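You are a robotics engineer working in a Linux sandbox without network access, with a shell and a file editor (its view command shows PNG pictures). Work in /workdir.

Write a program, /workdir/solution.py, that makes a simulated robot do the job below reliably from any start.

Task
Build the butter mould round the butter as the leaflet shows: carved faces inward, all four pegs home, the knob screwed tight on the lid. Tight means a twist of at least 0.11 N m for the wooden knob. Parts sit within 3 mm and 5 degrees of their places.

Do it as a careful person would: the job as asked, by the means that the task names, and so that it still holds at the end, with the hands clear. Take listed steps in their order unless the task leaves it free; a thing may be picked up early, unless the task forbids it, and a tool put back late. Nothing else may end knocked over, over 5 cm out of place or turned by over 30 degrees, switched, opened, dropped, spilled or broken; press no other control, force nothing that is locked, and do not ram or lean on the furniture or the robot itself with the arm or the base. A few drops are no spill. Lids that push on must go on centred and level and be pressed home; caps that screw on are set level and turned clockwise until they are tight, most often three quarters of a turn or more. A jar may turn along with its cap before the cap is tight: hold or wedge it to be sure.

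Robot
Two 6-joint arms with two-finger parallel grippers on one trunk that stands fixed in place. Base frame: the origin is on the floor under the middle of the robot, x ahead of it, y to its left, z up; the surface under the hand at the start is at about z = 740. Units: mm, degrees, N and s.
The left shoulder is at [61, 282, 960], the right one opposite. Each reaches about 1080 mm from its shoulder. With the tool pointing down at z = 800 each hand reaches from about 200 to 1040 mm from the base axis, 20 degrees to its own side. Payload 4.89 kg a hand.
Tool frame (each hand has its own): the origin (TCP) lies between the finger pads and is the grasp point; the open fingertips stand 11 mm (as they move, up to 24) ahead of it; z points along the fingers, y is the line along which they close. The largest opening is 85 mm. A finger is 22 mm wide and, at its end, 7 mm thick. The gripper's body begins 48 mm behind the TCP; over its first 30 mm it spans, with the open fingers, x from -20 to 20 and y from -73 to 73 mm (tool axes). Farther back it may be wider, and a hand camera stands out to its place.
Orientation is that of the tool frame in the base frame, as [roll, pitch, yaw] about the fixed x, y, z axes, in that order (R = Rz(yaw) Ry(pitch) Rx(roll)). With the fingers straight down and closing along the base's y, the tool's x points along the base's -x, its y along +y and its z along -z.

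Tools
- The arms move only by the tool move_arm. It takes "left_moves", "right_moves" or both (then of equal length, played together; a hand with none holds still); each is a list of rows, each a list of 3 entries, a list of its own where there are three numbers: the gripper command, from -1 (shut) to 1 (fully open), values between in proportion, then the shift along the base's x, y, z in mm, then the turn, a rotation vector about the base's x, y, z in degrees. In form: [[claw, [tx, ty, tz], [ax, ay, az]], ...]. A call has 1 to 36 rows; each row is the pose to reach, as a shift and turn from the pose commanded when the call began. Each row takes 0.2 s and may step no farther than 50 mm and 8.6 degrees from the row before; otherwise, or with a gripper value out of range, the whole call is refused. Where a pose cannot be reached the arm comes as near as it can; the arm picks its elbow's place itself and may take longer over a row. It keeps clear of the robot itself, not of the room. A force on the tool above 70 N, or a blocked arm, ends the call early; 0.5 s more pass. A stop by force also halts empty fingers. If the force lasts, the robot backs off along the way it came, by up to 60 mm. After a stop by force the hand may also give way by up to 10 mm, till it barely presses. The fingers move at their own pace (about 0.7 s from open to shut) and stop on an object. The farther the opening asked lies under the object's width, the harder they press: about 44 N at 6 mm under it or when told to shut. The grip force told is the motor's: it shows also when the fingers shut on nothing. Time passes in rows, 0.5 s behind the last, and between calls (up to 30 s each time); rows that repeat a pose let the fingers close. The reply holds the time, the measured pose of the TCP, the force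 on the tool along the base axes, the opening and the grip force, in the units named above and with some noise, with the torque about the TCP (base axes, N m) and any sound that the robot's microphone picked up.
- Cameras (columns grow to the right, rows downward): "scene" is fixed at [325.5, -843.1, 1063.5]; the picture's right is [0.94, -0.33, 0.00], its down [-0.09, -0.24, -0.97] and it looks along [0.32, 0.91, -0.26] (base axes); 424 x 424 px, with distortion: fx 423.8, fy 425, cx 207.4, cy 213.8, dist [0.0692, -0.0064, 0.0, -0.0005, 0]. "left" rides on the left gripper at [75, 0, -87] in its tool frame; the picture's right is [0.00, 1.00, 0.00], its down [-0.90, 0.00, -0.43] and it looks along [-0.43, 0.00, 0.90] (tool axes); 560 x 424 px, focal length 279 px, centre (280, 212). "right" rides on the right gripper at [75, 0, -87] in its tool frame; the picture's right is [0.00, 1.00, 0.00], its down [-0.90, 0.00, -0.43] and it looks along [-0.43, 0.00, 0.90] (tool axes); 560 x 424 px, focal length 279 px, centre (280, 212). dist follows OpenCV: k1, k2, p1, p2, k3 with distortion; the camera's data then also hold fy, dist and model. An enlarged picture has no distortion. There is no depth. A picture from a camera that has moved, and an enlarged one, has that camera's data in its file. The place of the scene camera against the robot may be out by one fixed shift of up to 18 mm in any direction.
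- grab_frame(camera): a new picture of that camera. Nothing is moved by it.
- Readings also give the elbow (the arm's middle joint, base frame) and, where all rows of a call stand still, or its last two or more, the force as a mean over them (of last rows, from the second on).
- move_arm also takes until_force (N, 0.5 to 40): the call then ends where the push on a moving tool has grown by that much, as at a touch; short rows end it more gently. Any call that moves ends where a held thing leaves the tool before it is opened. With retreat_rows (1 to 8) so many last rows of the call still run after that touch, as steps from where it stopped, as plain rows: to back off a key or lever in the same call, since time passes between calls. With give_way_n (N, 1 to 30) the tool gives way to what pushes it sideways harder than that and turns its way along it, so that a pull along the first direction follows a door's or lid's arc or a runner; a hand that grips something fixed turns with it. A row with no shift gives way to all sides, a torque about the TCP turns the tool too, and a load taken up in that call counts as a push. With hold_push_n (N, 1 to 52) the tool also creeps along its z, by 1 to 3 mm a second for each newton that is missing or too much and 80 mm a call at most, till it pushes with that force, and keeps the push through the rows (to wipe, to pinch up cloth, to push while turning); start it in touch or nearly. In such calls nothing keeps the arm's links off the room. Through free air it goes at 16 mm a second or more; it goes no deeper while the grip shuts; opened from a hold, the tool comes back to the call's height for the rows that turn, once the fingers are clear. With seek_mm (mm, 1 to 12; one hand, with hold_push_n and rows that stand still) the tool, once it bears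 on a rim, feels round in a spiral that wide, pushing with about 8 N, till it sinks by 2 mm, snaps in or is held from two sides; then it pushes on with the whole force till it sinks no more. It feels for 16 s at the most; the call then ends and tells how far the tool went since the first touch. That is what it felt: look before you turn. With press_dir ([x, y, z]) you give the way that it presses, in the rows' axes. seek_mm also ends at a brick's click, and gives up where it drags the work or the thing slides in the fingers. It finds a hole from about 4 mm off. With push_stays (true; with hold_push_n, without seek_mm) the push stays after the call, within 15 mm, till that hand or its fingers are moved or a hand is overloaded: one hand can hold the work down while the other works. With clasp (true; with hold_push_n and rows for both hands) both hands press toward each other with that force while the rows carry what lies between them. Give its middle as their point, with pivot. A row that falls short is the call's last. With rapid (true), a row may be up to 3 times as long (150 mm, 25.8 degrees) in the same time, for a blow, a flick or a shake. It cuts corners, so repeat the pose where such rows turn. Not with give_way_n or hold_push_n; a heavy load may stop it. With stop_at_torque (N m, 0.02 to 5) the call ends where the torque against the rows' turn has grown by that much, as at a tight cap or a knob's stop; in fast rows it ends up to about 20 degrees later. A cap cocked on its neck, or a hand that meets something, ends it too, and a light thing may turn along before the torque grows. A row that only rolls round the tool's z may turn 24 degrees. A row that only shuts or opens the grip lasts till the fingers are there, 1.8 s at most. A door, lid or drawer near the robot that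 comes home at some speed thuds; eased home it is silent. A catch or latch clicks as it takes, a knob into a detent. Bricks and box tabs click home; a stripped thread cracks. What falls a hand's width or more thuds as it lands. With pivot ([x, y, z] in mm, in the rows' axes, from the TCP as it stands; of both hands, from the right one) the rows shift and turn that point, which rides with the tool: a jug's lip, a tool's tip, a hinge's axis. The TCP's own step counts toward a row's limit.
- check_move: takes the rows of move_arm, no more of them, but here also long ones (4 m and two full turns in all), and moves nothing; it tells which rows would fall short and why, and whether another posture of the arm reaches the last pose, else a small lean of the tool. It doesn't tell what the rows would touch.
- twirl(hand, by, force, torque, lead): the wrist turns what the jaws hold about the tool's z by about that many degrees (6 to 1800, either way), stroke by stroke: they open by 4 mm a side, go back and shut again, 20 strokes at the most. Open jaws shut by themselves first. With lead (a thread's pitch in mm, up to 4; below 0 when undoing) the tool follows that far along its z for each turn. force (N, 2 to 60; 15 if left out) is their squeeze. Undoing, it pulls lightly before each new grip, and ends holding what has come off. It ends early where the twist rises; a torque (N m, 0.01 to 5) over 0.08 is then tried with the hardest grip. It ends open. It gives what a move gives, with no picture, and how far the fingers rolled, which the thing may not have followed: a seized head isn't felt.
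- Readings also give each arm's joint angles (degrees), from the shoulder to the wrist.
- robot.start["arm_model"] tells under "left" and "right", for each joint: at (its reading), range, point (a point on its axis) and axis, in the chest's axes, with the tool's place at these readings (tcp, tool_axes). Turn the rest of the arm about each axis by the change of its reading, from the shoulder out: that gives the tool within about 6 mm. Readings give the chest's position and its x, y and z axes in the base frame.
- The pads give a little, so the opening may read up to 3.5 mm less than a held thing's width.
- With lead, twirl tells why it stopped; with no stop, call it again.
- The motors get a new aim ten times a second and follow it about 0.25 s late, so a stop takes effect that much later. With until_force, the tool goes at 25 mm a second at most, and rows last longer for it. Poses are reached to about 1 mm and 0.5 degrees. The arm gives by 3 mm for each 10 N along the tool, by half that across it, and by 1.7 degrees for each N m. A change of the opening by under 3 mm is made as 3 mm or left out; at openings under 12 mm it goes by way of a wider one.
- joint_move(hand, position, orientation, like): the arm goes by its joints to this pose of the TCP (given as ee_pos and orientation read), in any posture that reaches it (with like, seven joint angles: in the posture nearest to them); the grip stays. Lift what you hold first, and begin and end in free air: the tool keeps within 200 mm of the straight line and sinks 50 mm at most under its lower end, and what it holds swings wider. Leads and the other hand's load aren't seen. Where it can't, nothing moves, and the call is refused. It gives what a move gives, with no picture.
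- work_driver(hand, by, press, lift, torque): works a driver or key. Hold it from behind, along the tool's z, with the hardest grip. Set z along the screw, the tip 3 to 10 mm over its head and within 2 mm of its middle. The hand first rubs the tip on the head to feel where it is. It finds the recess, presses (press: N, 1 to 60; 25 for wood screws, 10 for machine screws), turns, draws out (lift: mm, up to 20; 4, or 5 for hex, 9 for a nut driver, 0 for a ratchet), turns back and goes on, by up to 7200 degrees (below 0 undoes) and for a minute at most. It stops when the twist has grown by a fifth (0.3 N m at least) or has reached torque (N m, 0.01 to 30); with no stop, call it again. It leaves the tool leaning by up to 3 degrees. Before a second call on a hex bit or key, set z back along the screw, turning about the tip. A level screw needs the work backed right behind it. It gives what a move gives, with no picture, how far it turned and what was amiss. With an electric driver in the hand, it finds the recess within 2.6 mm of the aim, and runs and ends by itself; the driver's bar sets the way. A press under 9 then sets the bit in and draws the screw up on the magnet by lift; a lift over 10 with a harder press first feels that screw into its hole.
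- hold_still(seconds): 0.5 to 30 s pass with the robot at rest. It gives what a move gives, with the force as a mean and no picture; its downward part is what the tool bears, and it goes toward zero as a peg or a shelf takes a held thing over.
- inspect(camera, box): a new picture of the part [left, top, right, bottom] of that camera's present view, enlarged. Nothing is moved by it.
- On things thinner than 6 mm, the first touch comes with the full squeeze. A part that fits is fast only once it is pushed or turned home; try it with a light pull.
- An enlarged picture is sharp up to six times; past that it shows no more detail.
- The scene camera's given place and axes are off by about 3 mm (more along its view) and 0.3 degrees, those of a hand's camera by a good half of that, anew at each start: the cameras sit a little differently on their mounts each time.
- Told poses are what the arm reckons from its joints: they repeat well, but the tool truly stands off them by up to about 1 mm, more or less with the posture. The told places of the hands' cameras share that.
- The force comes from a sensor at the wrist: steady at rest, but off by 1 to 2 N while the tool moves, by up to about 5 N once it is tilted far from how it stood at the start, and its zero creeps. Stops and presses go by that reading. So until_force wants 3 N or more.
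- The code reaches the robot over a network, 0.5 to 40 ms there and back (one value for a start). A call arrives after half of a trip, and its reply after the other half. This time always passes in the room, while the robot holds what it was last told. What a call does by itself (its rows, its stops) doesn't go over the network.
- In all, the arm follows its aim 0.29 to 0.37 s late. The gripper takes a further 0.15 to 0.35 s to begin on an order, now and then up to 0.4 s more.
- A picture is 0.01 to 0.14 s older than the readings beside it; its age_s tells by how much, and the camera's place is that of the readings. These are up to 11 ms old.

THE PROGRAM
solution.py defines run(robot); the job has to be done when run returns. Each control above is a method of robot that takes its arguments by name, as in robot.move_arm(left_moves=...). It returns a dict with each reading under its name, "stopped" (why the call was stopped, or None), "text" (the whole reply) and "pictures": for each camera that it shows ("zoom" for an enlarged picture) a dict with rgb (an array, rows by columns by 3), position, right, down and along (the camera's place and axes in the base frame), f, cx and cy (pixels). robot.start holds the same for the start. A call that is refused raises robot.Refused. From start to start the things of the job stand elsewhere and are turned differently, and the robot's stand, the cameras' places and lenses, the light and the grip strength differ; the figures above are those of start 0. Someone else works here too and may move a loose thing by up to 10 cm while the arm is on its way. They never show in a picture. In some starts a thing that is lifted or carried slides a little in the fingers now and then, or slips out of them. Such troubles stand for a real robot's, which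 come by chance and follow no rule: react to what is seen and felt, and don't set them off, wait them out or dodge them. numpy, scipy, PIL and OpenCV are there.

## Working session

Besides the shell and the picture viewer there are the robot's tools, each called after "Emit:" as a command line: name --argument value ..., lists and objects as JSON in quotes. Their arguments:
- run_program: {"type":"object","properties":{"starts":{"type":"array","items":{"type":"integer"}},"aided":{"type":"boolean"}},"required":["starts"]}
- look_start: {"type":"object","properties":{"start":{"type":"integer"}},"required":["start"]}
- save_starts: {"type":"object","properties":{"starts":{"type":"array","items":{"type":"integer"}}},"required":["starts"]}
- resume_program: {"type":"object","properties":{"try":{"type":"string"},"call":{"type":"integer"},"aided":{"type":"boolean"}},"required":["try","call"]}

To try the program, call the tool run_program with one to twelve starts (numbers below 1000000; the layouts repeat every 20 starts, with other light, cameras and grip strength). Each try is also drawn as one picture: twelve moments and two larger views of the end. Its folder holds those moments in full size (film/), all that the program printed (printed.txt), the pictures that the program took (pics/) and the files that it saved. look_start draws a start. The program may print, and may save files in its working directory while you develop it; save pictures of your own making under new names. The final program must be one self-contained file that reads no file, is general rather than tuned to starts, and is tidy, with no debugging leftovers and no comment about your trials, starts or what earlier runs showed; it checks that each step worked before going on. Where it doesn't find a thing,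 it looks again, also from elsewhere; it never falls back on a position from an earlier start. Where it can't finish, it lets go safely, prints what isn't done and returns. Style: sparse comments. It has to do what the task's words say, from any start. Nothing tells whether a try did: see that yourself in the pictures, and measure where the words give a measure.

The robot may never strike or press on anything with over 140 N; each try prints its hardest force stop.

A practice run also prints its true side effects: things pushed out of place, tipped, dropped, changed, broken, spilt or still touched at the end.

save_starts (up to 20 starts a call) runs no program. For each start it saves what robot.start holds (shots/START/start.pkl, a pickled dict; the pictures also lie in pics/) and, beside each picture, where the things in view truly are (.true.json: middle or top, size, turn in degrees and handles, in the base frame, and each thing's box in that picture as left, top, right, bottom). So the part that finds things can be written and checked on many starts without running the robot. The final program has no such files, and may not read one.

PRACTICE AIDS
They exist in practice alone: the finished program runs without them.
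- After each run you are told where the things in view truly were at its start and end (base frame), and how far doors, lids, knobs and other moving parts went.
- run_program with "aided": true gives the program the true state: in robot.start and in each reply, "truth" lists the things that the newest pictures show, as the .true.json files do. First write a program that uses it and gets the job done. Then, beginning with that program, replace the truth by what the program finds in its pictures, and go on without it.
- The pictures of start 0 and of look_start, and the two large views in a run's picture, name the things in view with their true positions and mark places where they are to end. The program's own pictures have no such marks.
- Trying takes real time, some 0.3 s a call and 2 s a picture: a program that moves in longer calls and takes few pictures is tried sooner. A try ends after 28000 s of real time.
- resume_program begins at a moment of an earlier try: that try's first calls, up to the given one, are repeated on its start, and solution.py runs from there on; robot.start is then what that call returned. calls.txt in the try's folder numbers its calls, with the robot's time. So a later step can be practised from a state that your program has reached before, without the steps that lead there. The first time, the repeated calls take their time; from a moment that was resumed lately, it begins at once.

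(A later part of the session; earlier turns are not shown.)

Emit:
run_program --starts '[0]' --aided true

```text
start 0: the program ran to its end; ended at 453 s after 292 calls; force stops 0; side effects: bm butter broken; picture: runs/012_start0/film.png
truly, at the start (base frame, mm): marble bed middle [653.0, 62.0, 756.0], turned 68.0 degrees; end board middle [535.0, -211.0, 785.0], turned -21.0 degrees; carved side middle [724.0, 331.0, 785.0], turned -99.0 degrees; end board middle [587.0, -232.0, 785.0], turned -21.0 degrees; carved side middle [780.0, 322.0, 785.0], turned -99.0 degrees; locking peg middle [713.0, -171.0, 785.0], turned -91.0 degrees; locking peg middle [712.0, -219.0, 785.0], turned -91.0 degrees; locking peg middle [711.0, -267.0, 785.0], turned -91.0 degrees; locking peg middle [710.0, -315.0, 785.0], turned -91.0 degrees; cold butter middle [537.0, 343.0, 771.0], turned -115.0 degrees; mould lid middle [452.0, -344.0, 757.0], turned -17.0 degrees; wooden knob middle [843.0, -272.0, 759.0], turned -132.0 degrees; peg block middle [712.0, -243.0, 760.0], turned -91.0 degrees; short draining stand middle [561.0, -221.0, 750.0], turned -111.0 degrees; blue dish middle [537.0, 343.0, 746.0], turned -115.0 degrees; long draining stand middle [752.0, 326.0, 750.0], turned -99.0 degrees
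truly, at the end (base frame, mm): marble bed middle [653.0, 62.0, 756.0], turned 68.0 degrees; end board middle [627.0, 0.0, 800.0], turned -112.0 degrees; carved side middle [724.0, 331.0, 785.0], turned -99.0 degrees; end board middle [679.0, 124.0, 800.0], turned -113.0 degrees; carved side middle [780.0, 322.0, 785.0], turned -99.0 degrees; locking peg middle [713.0, -171.0, 785.0], turned -91.0 degrees; locking peg middle [712.0, -219.0, 785.0], turned -91.0 degrees; locking peg middle [711.0, -267.0, 785.0], turned -91.0 degrees; locking peg middle [710.0, -315.0, 785.0], turned -91.0 degrees; cold butter middle [538.0, 342.0, 771.0], turned -115.0 degrees; mould lid middle [452.0, -344.0, 757.0], turned -17.0 degrees; wooden knob middle [843.0, -272.0, 759.0], turned -132.0 degrees; blue dish middle [537.0, 343.0, 746.0], turned -115.0 degrees; long draining stand middle [752.0, 326.0, 750.0], turned -99.0 degrees
 66.4 f 484
    fit BUTTER 0.49/101 d [-1.  -2.1  0.   0.   0.  -3.1] err [ 2.3 -1.5  0.5] yaw -0.1 tilt 0
  view 75 t=396 call 253 left at [ 559.8  499.9 1079.8    0.     0.3] w 85.2 f 279
    detect BUTTER 0.75/113@539,337 0.58/113@549,363 0.42/112@550,376
  view 76 t=402 call 256 left at [539.3 338.2 849.2  65.7   0.1] w 66.4 f 484
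    fit BUTTER 0.49/105 d [ 3.1  5.3  0.   0.   0.  -1. ] err [-2.5  0.9  0.5] yaw -0.2 tilt 0
  view 77 t=405 call 259 left at [ 450.   419.4 1040.2   69.9    0. ] w 85.2 f 279
    detect BUTTER 0.87/113@541,339 0.57/112@527,324 0.54/113@540,351
  view 78 t=410 call 262 left at [542.1 339.7 849.   65.2   0.2] w 66.4 f 483
    fit BUTTER 0.49/104 d [ 0.7  1.4  0.   0.   0.  -0.2] err [ 2.4 -1.4  0.5] yaw -0.2 tilt 0
  view 79 t=413 call 265 left at [ 620.1  419.7 1040.3   69.9    0.2] w 85.2 f 279
    detect BUTTER 0.67/60@540,340 0.65/79@564,346 0.61/76@540,354 0.37/86@498,337
  view 80 t=418 call 268 left at [540.6 340.3 849.5  64.3   0.1] w 66.4 f 486
    fit BUTTER 0.48/103 d [0.5 0.1 0.  0.  0.  0.5] err [ 2.2 -1.1  0.5] yaw -0.2 tilt 0
  view 81 t=422 call 272 left at [563.4 347.  849.3  64.3   0.1] w 66.4 f 484
    fit BUTTER 0.23/98 d [-1.9  6.5  0.   0.   0.   0.1] err [19.4  5.4  0.5] yaw -0.3 tilt 0
  view 82 t=426 call 276 left at [541.  354.2 849.5  64.8   0.1] w 66.4 f 486
    fit BUTTER 0.38/97 d [-4.1 -5.   0.   0.   0.  -0.1] err [5.6 6.2 0.5] yaw -0.1 tilt 0
  view 83 t=430 call 279 left at [ 780.6  420.  1040.2   69.9    0.2] w 85.2 f 279
    detect BUTTER 0.59/69@582,357 0.41/70@537,376 0.38/85@559,369 0.30/99@567,405 0.25/82@598,356
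  view 84 t=434 call 281 left at [ 449.8  159.8 1040.3   69.9    0.1] w 85.2 f 279
    detect BUTTER 0.57/112@540,341 0.41/112@525,320 0.34/114@510,297
  view 85 t=437 call 283 left at [ 620.1  159.7 1040.    69.9    0.1] w 85.2 f 279
    detect BUTTER 0.73/95@537,343 0.47/99@530,323 0.43/102@524,311 0.43/113@573,305 0.29/103@523,297
  view 86 t=443 call 286 left at [538.  343.  848.7  68.    0.1] w 66.4 f 484
    fit BUTTER 0.51/101 d [-1.5 -3.4  0.   0.   0.  -3.2] err [ 2.4 -1.3  0.5] yaw -0.2 tilt 0
  view 87 t=447 call 289 left at [ 779.8  159.8 1039.7   70.     0.2] w 85.2 f 279
    detect BUTTER 0.80/114@540,340 0.46/113@582,320 0.37/113@568,291 0.35/113@549,328
  view 88 t=452 call 292 left at [541.  340.7 849.1  64.7   0.1] w 66.4 f 484
    fit BUTTER 0.48/103 d [0.2 0.7 0.  0.  0.  0.2] err [ 2.3 -1.2  0.5] yaw -0.2 tilt 0
Not finished: no butter was found
real 1098
```

```bash
cd /workdir; ls; wc -l src/*; ls runs; cat src/a_geometry.py
```

```text
build.sh
pics
runs
shots
solution.py
src
start0
tmp
  239 src/a_geometry.py
  238 src/b_vision.py
  125 src/c_hand.py
  435 src/d_job.py
   78 src/z_debug.py
 1115 total
002_start1
003_start1
004_start1
006_start1
007_start1
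008_start1
009_start1
010_start1
011_start1
012_start0
"""Builds the butter mould: end boards, butter, carved sides, pegs, lid, knob.

Parts are found and measured by fitting the edges of their models to hand-camera pictures.
Poses are 4 x 4 matrices in mm, angles are in degrees. A part's origin is the middle of its
foot. A hand's frame is its tool frame turned so that z is up when the fingers point down.
"""
import itertools

import cv2
import numpy as np
from scipy.optimize import least_squares
from scipy.spatial import ConvexHull
from scipy.spatial.transform import Rotation

TABLE = 740.0
FLIP = np.diag([-1.0, 1.0, -1.0, 1.0])
inv = np.linalg.inv
norm = np.linalg.norm


class Trouble(Exception):
    """A step did not work."""


# ---------------------------------------------------------------- geometry

def pose(x=0.0, y=0.0, z=0.0, yaw=0.0, pitch=0.0, roll=0.0):
    result = np.eye(4)
    result[:3, :3] = Rotation.from_euler("xyz", [roll, pitch, yaw], degrees=True).as_matrix()
    result[:3, 3] = x, y, z
    return result


def nudge(step):
    """Poses from rows of a shift and a rotation vector."""
    step = np.asarray(step, float)
    result = np.zeros(step.shape[:-1] + (4, 4))
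    result[..., :3, :3] = Rotation.from_rotvec(step[..., 3:], degrees=True).as_matrix()
    result[..., :3, 3] = step[..., :3]
    result[..., 3, 3] = 1
    return result


def carry(frame, points):
    return np.asarray(points, float) @ frame[:3, :3].T + frame[:3, 3]


def raised(frame, height):
    return pose(z=height) @ frame


def yaw_of(frame):
    return np.degrees(np.arctan2(-frame[0, 1], frame[1, 1]))


def tilt_of(frame):
    return np.degrees(np.arccos(np.clip(frame[2, 2], -1, 1)))


def turn_of(frame):
    return Rotation.from_matrix(frame[:3, :3]).as_rotvec(degrees=True)


def wrap(angle, period=360.0):
    return (angle + period / 2) % period - period / 2


def apart(a, b):
    return norm(a[:2, 3] - b[:2, 3])


def box(xs, ys, zs):
    return np.array(list(itertools.product(xs, ys, zs)), float)


def both(half):
    return -half, half


def rounded_box(xs, ys, zs, radius):
    directions = box((-1, 0, 1), (-1, 0, 1), (-1, 0, 1))
    directions = directions[directions.any(1)]
    directions /= norm(directions, axis=1, keepdims=True)
    core = box(*[(low + radius, high - radius) for low, high in (xs, ys, zs)])
    return (core[:, None] + radius * directions).reshape(-1, 3)


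def ring(rx, ry, count):
    angles = np.linspace(0, 2 * np.pi, count, endpoint=False)
    return np.column_stack([rx * np.cos(angles), ry * np.sin(angles)])


def turned(profile, count):
    return np.array([(x, y, z) for radius, z in profile for x, y in ring(radius, radius, count)])


def rectangle(xs, ys):
    return np.array([(xs[0], ys[0]), (xs[1], ys[0]), (xs[1], ys[1]), (xs[0], ys[1])], float)


def planes_of(points):
    return np.unique(ConvexHull(points).equations.round(5), axis=0)


def hidden_by(planes, eye, points):
    """Which of the lines from the eye to the points pass through a convex solid."""
    start = planes[:, :3] @ eye + planes[:, 3]
    rate = (points - eye) @ planes[:, :3].T
    crossing = -start / np.where(np.abs(rate) < 1e-9, 1e-9, rate)
    enter = np.where(rate < 0, crossing, 0).max(1)
    leave = np.where(rate >= 0, crossing, 1).min(1)
    return (np.minimum(leave, 1) - np.maximum(enter, 0)) * norm(points - eye, axis=1) > 0.6


class Shape:
    """Convex solids, outlines drawn on their faces, and sample points along all their edges.

    A mark is (frame, outline): the outline lies in the frame's xy plane and faces along its z.
    The core is a cloud of inner points, at which the colour is checked.
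    """

    def __init__(self, stuff, solids, marks=()):
        self.stuff = stuff
        self.corners = np.vstack(solids)
        low, high = self.corners.min(0), self.corners.max(0)
        self.middle = (low + high) / 2
        self.bounds = box(*zip(low, high))
        self.solids = [planes_of(points) for points in solids]
        cloud = np.random.default_rng(0).uniform(low, high, (200, 3))
        self.core = np.array([point for point in cloud if self._within(self.solids, point)])
        rows = []
        for index, points in enumerate(solids):
            others = self.solids[:index] + self.solids[index + 1:]
            for edge in self._hull_edges(points):
                rows += [row for row in self._samples(*edge) if not self._within(others, row[0])]
        for frame, outline in marks:
            points = carry(frame, np.column_stack([outline, np.zeros(len(outline))]))
            for start, end in zip(points, np.roll(points, 1, axis=0)):
                rows += self._samples(start, end, frame[:3, 2], frame[:3, 2], True)
        self.points, self.along, self.left, self.right, self.sharp = map(np.array, zip(*rows))

    @staticmethod
    def _hull_edges(points):
        hull = ConvexHull(points)
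        for face, neighbours in enumerate(hull.neighbors):
            for other in neighbours[neighbours > face]:
                left, right = hull.equations[face, :3], hull.equations[other, :3]
                if left @ right < 0.9999:
                    start, end = points[np.intersect1d(hull.simplices[face], hull.simplices[other])]
                    yield start, end, left, right, left @ right < 0.5

    @staticmethod
    def _samples(start, end, left, right, sharp):
        length = norm(end - start)
        count = int(2.2 * np.sqrt(length)) if length > 5 else 1
        return [(start + (end - start) * (k + 1) / (count + 1), (end - start) / length, left, right, sharp)
                for k in range(count)]

    @staticmethod
    def _within(solids, point):
        return any((planes[:, :3] @ point + planes[:, 3]).max() < 0.05 for planes in solids)

    def seen_from(self, eye):
        """Indices of the samples on outlines and creases that an eye in the shape's frame sees."""
        ray = eye - self.points
        ray /= norm(ray, axis=1, keepdims=True)
        left, right = (ray * self.left).sum(1), (ray * self.right).sum(1)
        creases = self.sharp & (left > 0.06) & (right > 0.06)
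        index = np.flatnonzero(((left > 0) != (right > 0)) | creases)
        for planes in self.solids:
            index = index[~hidden_by(planes, eye, self.points[index] + 0.1 * ray[index])]
        return index


def carving(frame):
    spots = [((0, 0), 4.0, 4.0)] + [(centre, 3.75, 3.75) for centre in ring(11.6, 11.6, 8)]
    spots += [((sx * x, y), 3.5, 2.25) for sx in (-1, 1) for x in (25.1, 33.1, 41.1) for y in both(4.2)]
    return [(frame, ring(rx * 1.05, ry * 1.05, 8) + centre) for centre, rx, ry in spots]


def mirrored(points, axis):
    flipped = points.copy()
    flipped[:, axis] *= -1
    return [points, flipped]


MARBLE_TOP, BASE_TOP = 22.0, 32.0
SLOT_X, SIDE_Y, HOLE_Y = 68.0, 36.0, 50.5
BOARD_HEIGHT, TENON_TOP, TENON_TIP, SHANK = 75.0, 51.5, 71.0, 33.0

SLAB = Shape("stone", [box(both(115), both(92), (0, MARBLE_TOP))])
BED = Shape(
    "stone",
    [box(both(115), both(92), (0, MARBLE_TOP)),
     np.vstack([box(both(59.5), both(27.6), (22, 30.5)), box(both(58), both(27.6), [BASE_TOP])]),
     *mirrored(np.vstack([box((76.5, 89.5), both(27.6), (22, 30.5)), box((78, 89.5), both(27.6), [BASE_TOP])]), 0)],
    carving(pose(z=BASE_TOP)))
END = Shape(
    "wood",
    [box(both(8), both(28), (0, BOARD_HEIGHT)),
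     *mirrored(np.vstack([box(both(8), (28, 67.5), (23.5, TENON_TOP)), box(both(5), [TENON_TIP], (26.5, 48.5))]), 1)],
    [(pose(y=y, z=TENON_TOP), rectangle(both(4), both(6))) for y in both(HOLE_Y)])
SIDE = Shape(
    "wood",
    [box(both(98), both(8), (0, BOARD_HEIGHT))],
    [(pose(x, y, 37.5, roll=-90 * np.sign(y)), rectangle(both(8.5), both(14.5)))
     for x in both(SLOT_X) for y in both(8)])
CARVED_FACE = Shape("carving", [box(both(50), (-8, -7.99), (20, 55))], carving(pose(y=-8, z=37.5, roll=90)))
BUTTER = Shape("butter", [rounded_box(both(56.5), both(25.5), (0, 55), 4)])
PEG = Shape(
    "walnut",
    [rounded_box(both(11), both(5.5), (SHANK, 77), 1.5),
     np.vstack([box(both(3.5), both(5.5), (9.5, SHANK)), box(both(2.2), both(3.2), [0])])])
LID = Shape(
    "wood",
    [np.vstack([box(both(59), both(27), (3, 22.3)), box(both(56), both(24), [0])]),
     turned([(4, 22.3), (4, 32.8), (2.8, 34)], 12)])
KNOB = Shape(
    "walnut",
    [turned([(11.2, 14), (17.2, 20), (17.9, 22), (17.9, 33), (16.6, 36.3), (13, 38)], 32),
     turned([(12, 0), (11.2, 14)], 24)])


def finger_reach(width):
    """How far the fingertips stand ahead of the grasp point."""
    return np.sqrt(57.0 ** 2 - (width / 2 - 6) ** 2) - 32.8


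def gripper_solids(width):
    half, tip = width / 2, -finger_reach(width)
    finger = [
        box(both(11.5), (half + 0.3, half + 14), (tip - 0.5, tip + 40)),
        box(both(14.5), (half - 1, half + 33), (tip + 38, tip + 60)),
        np.vstack([box(both(20), (half - 1, half + 14), [tip + 52]), box(both(20), (4, 22), [90])]),
        np.vstack([box(both(18), (half + 16, half + 33), [tip + 48]), box(both(18), (50, 78), (65, 95))])]
    body = np.vstack([box(both(14), both(25), [49]), box(both(22), both(42), (70, 100))])
    return [body] + [solid for points in finger for solid in mirrored(points, 1)]
```

```bash
cd /workdir; cat src/b_vision.py
```

```text
# ---------------------------------------------------------------- vision

def lookup(image, pixels):
    flat = (pixels.reshape(1, -1, 2) - 0.5).astype(np.float32)
    chunks = [cv2.remap(image, flat[:, k:k + 30000], None, cv2.INTER_LINEAR)
              for k in range(0, flat.shape[1], 30000)]
    return np.concatenate(chunks, axis=1).reshape(pixels.shape[:-1] + image.shape[2:])


def edge_field(image, blur, spread):
    """Edge directions as doubled angles, with a length near 1 at any clear edge."""
    smooth = cv2.GaussianBlur(image, (0, 0), blur)
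    gy, gx = np.gradient(smooth, axis=(0, 1))
    xx, yy, xy = (gx * gx).sum(2), (gy * gy).sum(2), (gx * gy).sum(2)
    floor = (1.2 + 0.016 * smooth.mean(2)) ** 2
    field = np.dstack([xx - yy, 2 * xy]) / (xx + yy + floor)[..., None]
    return cv2.GaussianBlur(field, (0, 0), spread)


def hue_of(image):
    """Redness and yellowness of each pixel, taking the greyest things in view as neutral."""
    logs = np.log(image + 4)
    hue = logs[..., :2] - logs[..., 1:]
    lit = hue[image[..., 1] >= min(50, np.median(image[..., 1]))]
    warmth = lit.sum(1)
    return np.moveaxis(hue - np.median(lit[warmth <= np.percentile(warmth, 40)], axis=0), 2, 0)


def doubled(normals):
    return np.stack([normals[..., 0] ** 2 - normals[..., 1] ** 2, 2 * normals[..., 0] * normals[..., 1]], -1)


class View:
    """A picture, the camera's pose, and the gripper that hides a part of it."""

    def __init__(self, picture, mount, hand, width):
        self.rgb = picture["rgb"].astype(np.float32)
        self.size = np.array(self.rgb.shape[1::-1])
        self.focal = picture["f"]
        self.centre = np.array([picture["cx"], picture["cy"]])
        self.told = np.eye(4)
        self.told[:3, :3] = Rotation.from_matrix(
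            np.column_stack([picture[axis] for axis in ("right", "down", "along")])).as_matrix()
        self.told[:3, 3] = picture["position"]
        self.camera = self.told @ mount
        self.hand = hand
        self.gripper = [planes_of(points) for points in gripper_solids(width)]
        self.smooth = cv2.GaussianBlur(self.rgb, (0, 0), 0.9)
        self.field = edge_field(self.rgb, 1.1, 2.5)
        self.hue = hue_of(self.smooth)

    def project(self, points, camera=None):
        camera = self.camera if camera is None else camera
        local = (points - camera[:3, 3]) @ camera[:3, :3]
        return self.centre + self.focal * local[..., :2] / np.maximum(local[..., 2:], 1)

    def clear(self, points, others=()):
        """Which points are in the picture with nothing in front of them."""
        pixels = self.project(points)
        keep = ((pixels > 4) & (pixels < self.size - 4)).all(1)
        for solids, frame in [(self.gripper, self.hand)] + [(shape.solids, at) for shape, at in others]:
            back = inv(frame)
            eye, local = carry(back, self.camera[:3, 3]), carry(back, points)
            for planes in solids:
                keep &= ~hidden_by(planes, eye, local)
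        return keep

    def samples(self, shape, at, others=()):
        """The shape's visible edge points, in its own frame, and the edges' normals in the picture."""
        index = shape.seen_from(carry(inv(at), self.camera[:3, 3]))
        index = index[self.clear(carry(at, shape.points[index]), others)]
        points = shape.points[index]
        run = self.project(carry(at, points + 0.5 * shape.along[index])) - self.project(carry(at, points))
        length = norm(run, axis=1)
        keep = length > 0.2 * np.median(length) if len(length) else length > 0
        return points[keep], (run[:, ::-1] * (1, -1))[keep] / length[keep, None]

    def edges(self, pixels, normals, reach):
        """The offset along each normal to the likeliest edge, and how clear that edge is (0 to 1)."""
        steps = np.arange(-reach - 1.5, reach + 1.6, 0.5)
        profile = lookup(self.smooth, pixels[:, None] + steps[:, None] * normals[:, None])
        slope = norm(profile[:, 4:] - profile[:, :-4], axis=2) / 2
        slope /= 1.2 + 0.016 * profile.mean((1, 2))[:, None]
        before, here, after = slope[:, :-2], slope[:, 1:-1], slope[:, 2:]
        steps = steps[3:-3]
        worth = np.where((here >= before) & (here > after), np.sqrt(here) * np.exp(-(steps / reach) ** 2), 0)
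        rows, best = np.arange(len(pixels)), worth.argmax(1)
        before, here, after = before[rows, best], here[rows, best], after[rows, best]
        offset = steps[best] + np.clip(0.25 * (after - before) / (2 * here - before - after + 1e-6), -0.25, 0.25)
        return offset, np.where(worth[rows, best] > 0, here ** 2 / (here ** 2 + 0.6), 0)

    def likeness(self, stuff):
        """How well each pixel's hue fits the material (0 to 1)."""
        red, yellow = self.hue
        margin = {"wood": np.minimum(yellow - 0.01, yellow - red + 0.06),
                  "butter": yellow - 2 * red,
                  "walnut": np.minimum(red - 0.07, red - 0.55 * yellow)}.get(stuff, np.ones_like(red))
        return np.clip(margin / 0.07, 0, 1).astype(np.float32)


class Fit:
    """A shape's pose as fitted to a view, with the share of its edges that were found."""

    def __init__(self, at, score=0.0, matches=None):
        self.at, self.score, self.matches = at, score, matches
        self.count = 0 if matches is None else len(matches[0])


def refine(view, shape, frame, rest, step, sigma, others):
    """Fits the pose frame @ nudge(step) @ rest; sigma is how far each of the six may stray."""
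    free = np.flatnonzero(sigma)
    probes = np.vstack([np.zeros(6), 0.05 * np.eye(6)[free]])
    step = step.copy()
    for index, reach in enumerate((5, 4, 3, 2.5, 2, 2, 2)):
        at = frame @ nudge(step) @ rest
        if index in (0, 2, 5):
            points, normals = view.samples(shape, at, others)
            if len(points) < 12:
                return Fit(at)
        poses = frame @ nudge(step + probes) @ rest
        pixels = view.project(points @ poses[:, :3, :3].transpose(0, 2, 1) + poses[:, None, :3, 3])
        offset, clarity = view.edges(pixels[0], normals, reach)
        slopes = ((pixels[1:] - pixels[0]) * normals).sum(2).T / 0.05
        change = np.zeros(len(free))
        for _ in range(4):
            miss = offset - slopes @ change
            weight = clarity / (1 + (miss / (0.3 * reach)) ** 2) ** 2
            prior = 4.0 / sigma[free] ** 2
            change = np.linalg.solve(slopes.T @ (weight[:, None] * slopes) + np.diag(prior),
                                     slopes.T @ (weight * offset) - prior * step[free])
        step[free] += change
    score = np.mean(clarity * np.exp(-(miss / 1.3) ** 2))
    return Fit(frame @ nudge(step) @ rest, score, (points, normals, pixels[0] + offset[:, None] * normals, weight))


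def fit(view, shape, guess, span, others=(), frame=None, slack=0.0):
    """Searches round the guess, span being the range of each shift and turn in the given frame.

    Those with no span may still give by slack.
    """
    frame = guess if frame is None else frame
    rest = inv(frame) @ guess
    span = np.array(span, float)
    points, normals = view.samples(shape, guess, others)
    if len(points) < 12:
        return Fit(guess)
    points, normals = points[::len(points) // 150 + 1], normals[::len(points) // 150 + 1]
    trials = np.random.default_rng(0).triangular(-1, 0, 1, (min(4000, 25 ** np.count_nonzero(span)), 6)) * span
    poses = frame @ nudge(trials) @ rest
    pixels = view.project(points @ poses[:, :3, :3].transpose(0, 2, 1) + poses[:, None, :3, 3])
    support = (lookup(view.field, pixels) * doubled(normals)).sum(2).mean(1)
    starts = [np.zeros(6)]
    for _ in range(5):
        best = support.argmax()
        starts.append(trials[best])
        support[norm(pixels - pixels[best], axis=2).max(1) < 5] = -1
        if support.max() < 0:
            break
    sigma = np.where(span > 0, span, slack)
    fits = [refine(view, shape, frame, rest, start, sigma, others) for start in starts]
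    best = max(fits, key=lambda found: found.score * min(1, found.count / len(points)))
    core = carry(best.at, shape.core)
    core = core[view.clear(core, others)]
    if len(core):
        best.score *= min(1, lookup(view.likeness(shape.stuff), view.project(core)).mean() / 0.7)
    return best


def detect(view, shape, rest, centre, radius, others=(), turns=180, limit=6):
    """Fits of a shape that stands as in rest, shifted and turned to anywhere near the centre."""
    reach = norm(carry(rest, shape.corners)[:, :2], axis=1).max()
    scale = 1.0 if reach < 45 else 2.0
    margin = int(reach / scale) + 4
    ticks = np.arange(-int(radius / scale) - margin, int(radius / scale) + margin + 1) * scale
    grid = np.dstack(np.meshgrid(centre[0] + ticks, centre[1] + ticks))
    index = shape.seen_from(carry(inv(rest), (0, 0, 1e5)))
    points, along = carry(rest, shape.points[index]), shape.along[index] @ rest[:3, :3].T
    level = np.abs(along[:, 2]) < 0.3
    points, along = points[level], along[level, :2] / norm(along[level, :2], axis=1, keepdims=True)

    def flattened(image, height):
        return lookup(image, view.project(np.dstack([grid, np.full(grid.shape[:2], height)])))

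    top = points[:, 2].max()
    tiers = np.round((top - points[:, 2]) / 7)
    size = [cv2.getOptimalDFTSize(len(ticks))] * 2
    layers = []
    for tier in np.unique(tiers):
        if np.mean(tiers == tier) > 0.12:
            field = edge_field(flattened(view.smooth, points[tiers == tier, 2].mean()), 0.8, 0.9)
            layers.append((tiers == tier, np.fft.fft2((field @ (1, 1j)).astype(np.complex64), size)))
    best, best_yaw = np.zeros((len(ticks),) * 2), np.zeros((len(ticks),) * 2)
    for yaw in np.arange(0, turns, np.degrees(2.4 * scale / reach)):
        turn = pose(yaw=yaw)[:2, :2]
        spectrum = 0
        for chosen, layer in layers:
            stamp = np.zeros(size, np.complex64)
            column, row = np.round(points[chosen, :2] @ turn.T / scale).astype(int).T
            np.add.at(stamp, (row, column), -doubled(along[chosen] @ turn.T) @ (1, 1j))
            spectrum = spectrum + layer * np.conj(np.fft.fft2(stamp))
        support = np.fft.ifft2(spectrum).real[:len(ticks), :len(ticks)] / len(points)
        best_yaw[support > best] = yaw
        best = np.maximum(best, support)
    best *= cv2.blur(flattened(view.likeness(shape.stuff), carry(rest, shape.corners)[:, 2].max()), (5, 5))
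    best[norm(grid - centre[:2], axis=2) > radius] = 0
    fits = []
    for _ in range(limit):
        peak = np.unravel_index(best.argmax(), best.shape)
        if best[peak] < 0.12:
            break
        frame = pose(*grid[peak], TABLE, best_yaw[peak])
        best[norm(grid - grid[peak], axis=2) < 9] = 0
        guess = frame @ pose(z=-TABLE) @ rest
        found = fit(view, shape, guess, (5, 5, 0, 0, 0, 5 if turns > 1 else 0), others, frame)
        if found.count:
            fits.append(found)
    fits.sort(key=lambda found: -found.score)
    return [found for k, found in enumerate(fits) if all(apart(found.at, other.at) > 12 for other in fits[:k])]


def calibrate(views, fits):
    """The camera's offset on its mount and the bed's pose that best explain several views of the bed."""
    start = pose(*fits[0].at[:2, 3], TABLE, yaw_of(fits[0].at))
    sigma = np.array([2, 2, 2, 0.25, 0.25, 0.25, 20, 20, 0.3, 0.08, 0.08, 5])

    def misses(values):
        mount, bed = nudge(values[:6]), start @ nudge(values[6:])
        rows = []
        for view, found in zip(views, fits):
            points, normals, pixels, weight = found.matches
            miss = ((view.project(carry(bed, points), view.told @ mount) - pixels) * normals).sum(1)
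            rows.append(miss * np.sqrt(weight))
        return np.concatenate(rows)

    values = least_squares(lambda v: np.concatenate([misses(v), 3 * v / sigma]), np.zeros(12)).x
    return nudge(values[:6]), start @ nudge(values[6:]), np.sqrt(np.mean(misses(values) ** 2))
```

```bash
cd /workdir; cat src/c_hand.py src/z_debug.py; cat build.sh
```

```text
# ---------------------------------------------------------------- hands

CRUISE = 965.0
WRIST_RANGE = 166.0


class Hand:
    """One arm: straight moves, the fingers and the camera."""

    def __init__(self, robot, side):
        self.robot, self.side = robot, side
        self.sign = 1 if side == "left" else -1
        self.mount = np.eye(4)
        self.read(robot.start)
        self.aim, self.opening = self.at, 85.0
        self.wide = self.view_of(robot.start["pictures"][side])
        self.lens = inv(self.at) @ self.wide.told
        self.load = None

    def read(self, reply):
        side = self.side
        self.at = pose(*reply[side + "_ee_pos"], *reply[side + "_orientation"][::-1]) @ FLIP
        self.width = reply[side + "_grip_width"]
        self.stopped = reply["stopped"]

    def heading(self, target):
        """The yaw at which the last joint is at zero with the hand at the target."""
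        x, y = target[0, 3] - 60, target[1, 3] - 420 * self.sign
        return np.degrees(np.arctan2(y, x) + self.sign * np.arcsin(127 / max(np.hypot(x, y), 150)))

    def wrist(self, target):
        return wrap(yaw_of(target) - self.heading(target))

    def easiest(self, targets):
        return min(targets, key=lambda target: abs(self.wrist(target)))

    def send(self, poses, **stops):
        claw = float(np.clip(self.opening / 42.5 - 1, -1, 1))
        rows = [[claw, (at[:3, 3] - self.aim[:3, 3]).tolist(), turn_of(at @ inv(self.aim)).tolist()] for at in poses]
        self.read(self.robot.move_arm(**{self.side + "_moves": rows}, **stops))

    def path(self, target, step):
        """Rows to the target that turn the way the wrist can go."""
        start = self.aim
        turn = self.heading(target) + self.wrist(target) - self.heading(start) - self.wrist(start)
        lean = turn_of(pose(yaw=-turn) @ target @ inv(start))
        shift = target[:3, 3] - start[:3, 3]
        count = int(max(norm(shift) / step, (abs(turn) + norm(lean)) / 8)) + 1
        poses = []
        for share in np.arange(1, count + 1) / count:
            at = pose(yaw=turn * share) @ nudge(np.r_[0, 0, 0, lean * share]) @ start
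            at[:3, 3] = start[:3, 3] + shift * share
            poses.append(at)
        return poses, 20 if abs(turn) > 150 else 34

    def go(self, target, step=45.0, settle=0):
        """Moves through free air."""
        for _ in range(6):
            poses, limit = self.path(target, step)
            self.send(poses[:limit] + poses[:limit][-1:] * settle)
            self.aim = poses[:limit][-1]
            if self.stopped:
                self.aim = self.at
                raise Trouble("the %s arm was stopped: %s" % (self.side, self.stopped))
            error = self.at[:3, 3] - self.aim[:3, 3]
            if norm(error) > 2 or norm(turn_of(self.at @ inv(self.aim))) > 1.2:
                self.aim = self.at
                continue
            self.aim = pose(*error / 3) @ self.aim
            if len(poses) <= limit:
                return
        raise Trouble("the %s arm cannot reach its place" % self.side)

    def feel(self, target, force, step=4.0):
        """Moves until it touches something; returns how far short of the target it ended."""
        while True:
            poses, limit = self.path(target, step)
            self.send(poses[:limit], until_force=force)
            if self.stopped:
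                way = target[:3, 3] - self.aim[:3, 3]
                way /= norm(way) + 1e-9
                self.aim = pose(*way * (way @ (self.at - self.aim)[:3, 3])) @ self.aim
                if "as was asked" not in self.stopped:
                    self.aim = self.at
                    raise Trouble("the %s arm was stopped: %s" % (self.side, self.stopped))
                return way @ (target - self.at)[:3, 3]
            self.aim = poses[:limit][-1]
            if len(poses) <= limit:
                return norm((target - self.at)[:3, 3])

    def grip(self, opening):
        self.opening = opening
        self.send([self.aim])

    def rise(self, height=CRUISE, step=45.0):
        if self.aim[2, 3] < height - 3:
            self.go(raised(self.aim, height - self.aim[2, 3]), step)

    def travel(self, target, opening=None):
        """Goes up, across and down to the target, and comes to rest there."""
        if apart(self.aim, target) > 12 or norm(turn_of(target @ inv(self.aim))) > 12:
            self.rise()
            self.opening = self.opening if opening is None else opening
            if target[2, 3] < CRUISE - 3:
                self.go(raised(target, CRUISE - target[2, 3]))
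        self.opening = self.opening if opening is None else opening
        self.go(target, settle=2)

    def park(self):
        self.travel(pose(400, 480 * self.sign, 1080), 85)

    def view_of(self, picture):
        return View(picture, self.mount, self.at, self.width)

    def look(self, points=None):
        """A picture, enlarged round the points if any are given."""
        if points is not None:
            pixels = self.wide.project(points, self.at @ self.lens)
            low, high = np.maximum(pixels.min(0) - 25, 0), np.minimum(pixels.max(0) + 25, self.wide.size)
            if (high - low).min() > 40 and ((high - low) / self.wide.size).max() < 0.8:
                reply = self.robot.inspect(camera=self.side, box=[int(edge) for edge in (*low, *high)])
                return self.view_of(reply["pictures"]["zoom"])
        return self.view_of(self.robot.grab_frame(camera=self.side)["pictures"][self.side])




# ---- development hooks
import pickle, time, sys
np.set_printoptions(precision=1, suppress=True, linewidth=200)
_D = dict(n=0, view=None, truth=None, depth=0, t=0, calls=0, fits=[], t0=time.time())
_NAMES = {id(v): k for k, v in list(globals().items()) if isinstance(v, Shape)}
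def _v6(T): return np.r_[T[:3, 3], yaw_of(T), tilt_of(T)]
def _flush():
    if _D['view'] is not None:
        pickle.dump(dict(_D['view'], fits=_D['fits']), open('v%03d.pkl' % _D['n'], 'wb'))
    _D['fits'] = []
_view_of = Hand.view_of
def view_of(self, picture):
    _flush(); _D['n'] += 1
    _D['view'] = dict(pic={k: v for k, v in picture.items()}, mount=self.mount, hand=self.at, width=self.width, truth=_D['truth'], side=self.side)
    print('  view %d t=%.0f call %d %s at' % (_D['n'], _D['t'], _D['calls'], self.side), _v6(self.at), 'w', self.width, 'f %.0f' % picture['f'])
    return _view_of(self, picture)
Hand.view_of = view_of
_TN = dict(BED='marble bed', SLAB='marble bed', END='end board', SIDE='carved side', BUTTER='cold butter', PEG='locking peg', LID='mould lid', KNOB='wooden knob')
def _err(shape, at):
    c = carry(at, shape.middle); n = _NAMES.get(id(shape))
    tt = [t for t in _D['truth'] or [] if t['name'] == _TN.get(n)]
    if not tt: return ''
    t = min(tt, key=lambda t: norm(c - t['centre']))
    return 'err %s yaw %.1f tilt %s' % (c - t['centre'], wrap(yaw_of(at) - t['yaw'], 180), t['tilt'])
_fit = fit
def fit(view, shape, guess, span, others=(), frame=None, *a, **k):
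    f = _fit(view, shape, guess, span, others, frame, *a, **k)
    if not _D['depth']:
        fr = guess if frame is None else frame
        d = inv(fr) @ f.at @ inv(guess) @ fr
        print('    fit %-6s %.2f/%d d' % (_NAMES.get(id(shape)), f.score, f.count), np.r_[d[:3, 3], turn_of(d)], _err(shape, f.at))
        _D['fits'].append(dict(name=_NAMES.get(id(shape)), at=f.at, score=f.score, matches=f.matches, guess=guess, span=span, frame=frame, others=[(_NAMES.get(id(s)), T) for s, T in others], k=k))
    return f
_detect = detect
def detect(view, shape, *a, **k):
    _D['depth'] += 1
    fs = _detect(view, shape, *a, **k)
    _D['depth'] -= 1
    print('    detect', _NAMES.get(id(shape)), *['%.2f/%d@%d,%d' % (f.score, f.count, *f.at[:2, 3]) for f in fs])
    _D['fits'] += [dict(name=_NAMES.get(id(shape)), at=f.at, score=f.score, matches=f.matches, det=True) for f in fs]
    return fs
_cal = calibrate
def calibrate(v, f):
    m, b, e = _cal(v, f); print('    calib', m[:3, 3], turn_of(m).round(2).tolist(), _v6(b), 'rms %.2f' % e); return m, b, e
_feel = Hand.feel
def feel(self, target, force, *a, **k):
    r = _feel(self, target, force, *a, **k); print('    feel short %.1f' % r, 'STOP' if self.stopped else '', 'off', (self.at - target)[:3, 3], 'F', _D['F'][self.side], 'call', _D['calls']); return r
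Hand.feel = feel
def _wrapm(name):
    o = getattr(Job, name)
    def w(self, hand, *a, **k):
        print('>', name, hand.side, *[x for x in a if isinstance(x, (int, str))], 't=%.0f call %d real %.0f' % (_D['t'], _D['calls'], time.time() - _D['t0']))
        r = o(self, hand, *a, **k)
        if name == 'review': print('   ', *['%s %s' % (n, _v6(p.at)[[0, 1, 3]]) for n, p in self.pieces.items()])
        return r
    setattr(Job, name, w)
for _n in dir(Job):
    if _n.startswith('add_') or _n in ('push_side', 'review', 'fetch', 'calibrate_camera', 'find_bed', 'close_sides', 'stand_up', 'set_aside'): _wrapm(_n)
class _Spy:
    def __init__(s, r): s._r = r; s.start = r.start; s.Refused = r.Refused
    def __getattr__(s, n):
        def call(**k):
            r = getattr(s._r, n)(**k); _D['calls'] += 1
            if r.get('pictures'): _D['truth'] = r.get('truth')
            if 't' in r: _D['t'] = r['t']
            if 'left_force' in r: _D['F'] = dict(left=r['left_force'], right=r['right_force'])
            ex = [l for l in r['text'].split('\n') if not l.startswith(('left', 'right', 'chest', 't:')) and 'as was asked' not in l and 'of its own' not in l and l]
            if ex and n not in ('grab_frame', 'inspect'): print('    !! call', _D['calls'], 't', _D['t'], n, ex, r.get('left_grip_width'), r.get('right_grip_width'))
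            return r
        return call
_run = run
def run(robot):
    _D['truth'] = robot.start.get('truth')
    try: _run(_Spy(robot))
    finally:
        _flush(); print('real %.0f' % (time.time() - _D['t0']))
#!/bin/bash
cd /workdir
cat src/a_geometry.py src/b_vision.py src/c_hand.py src/d_job.py > solution.py
[ "$1" = final ] || cat src/z_debug.py >> solution.py
[ -n "$2" ] && cat $2 >> solution.py
python3 -c "import solution" && wc -l solution.py
```

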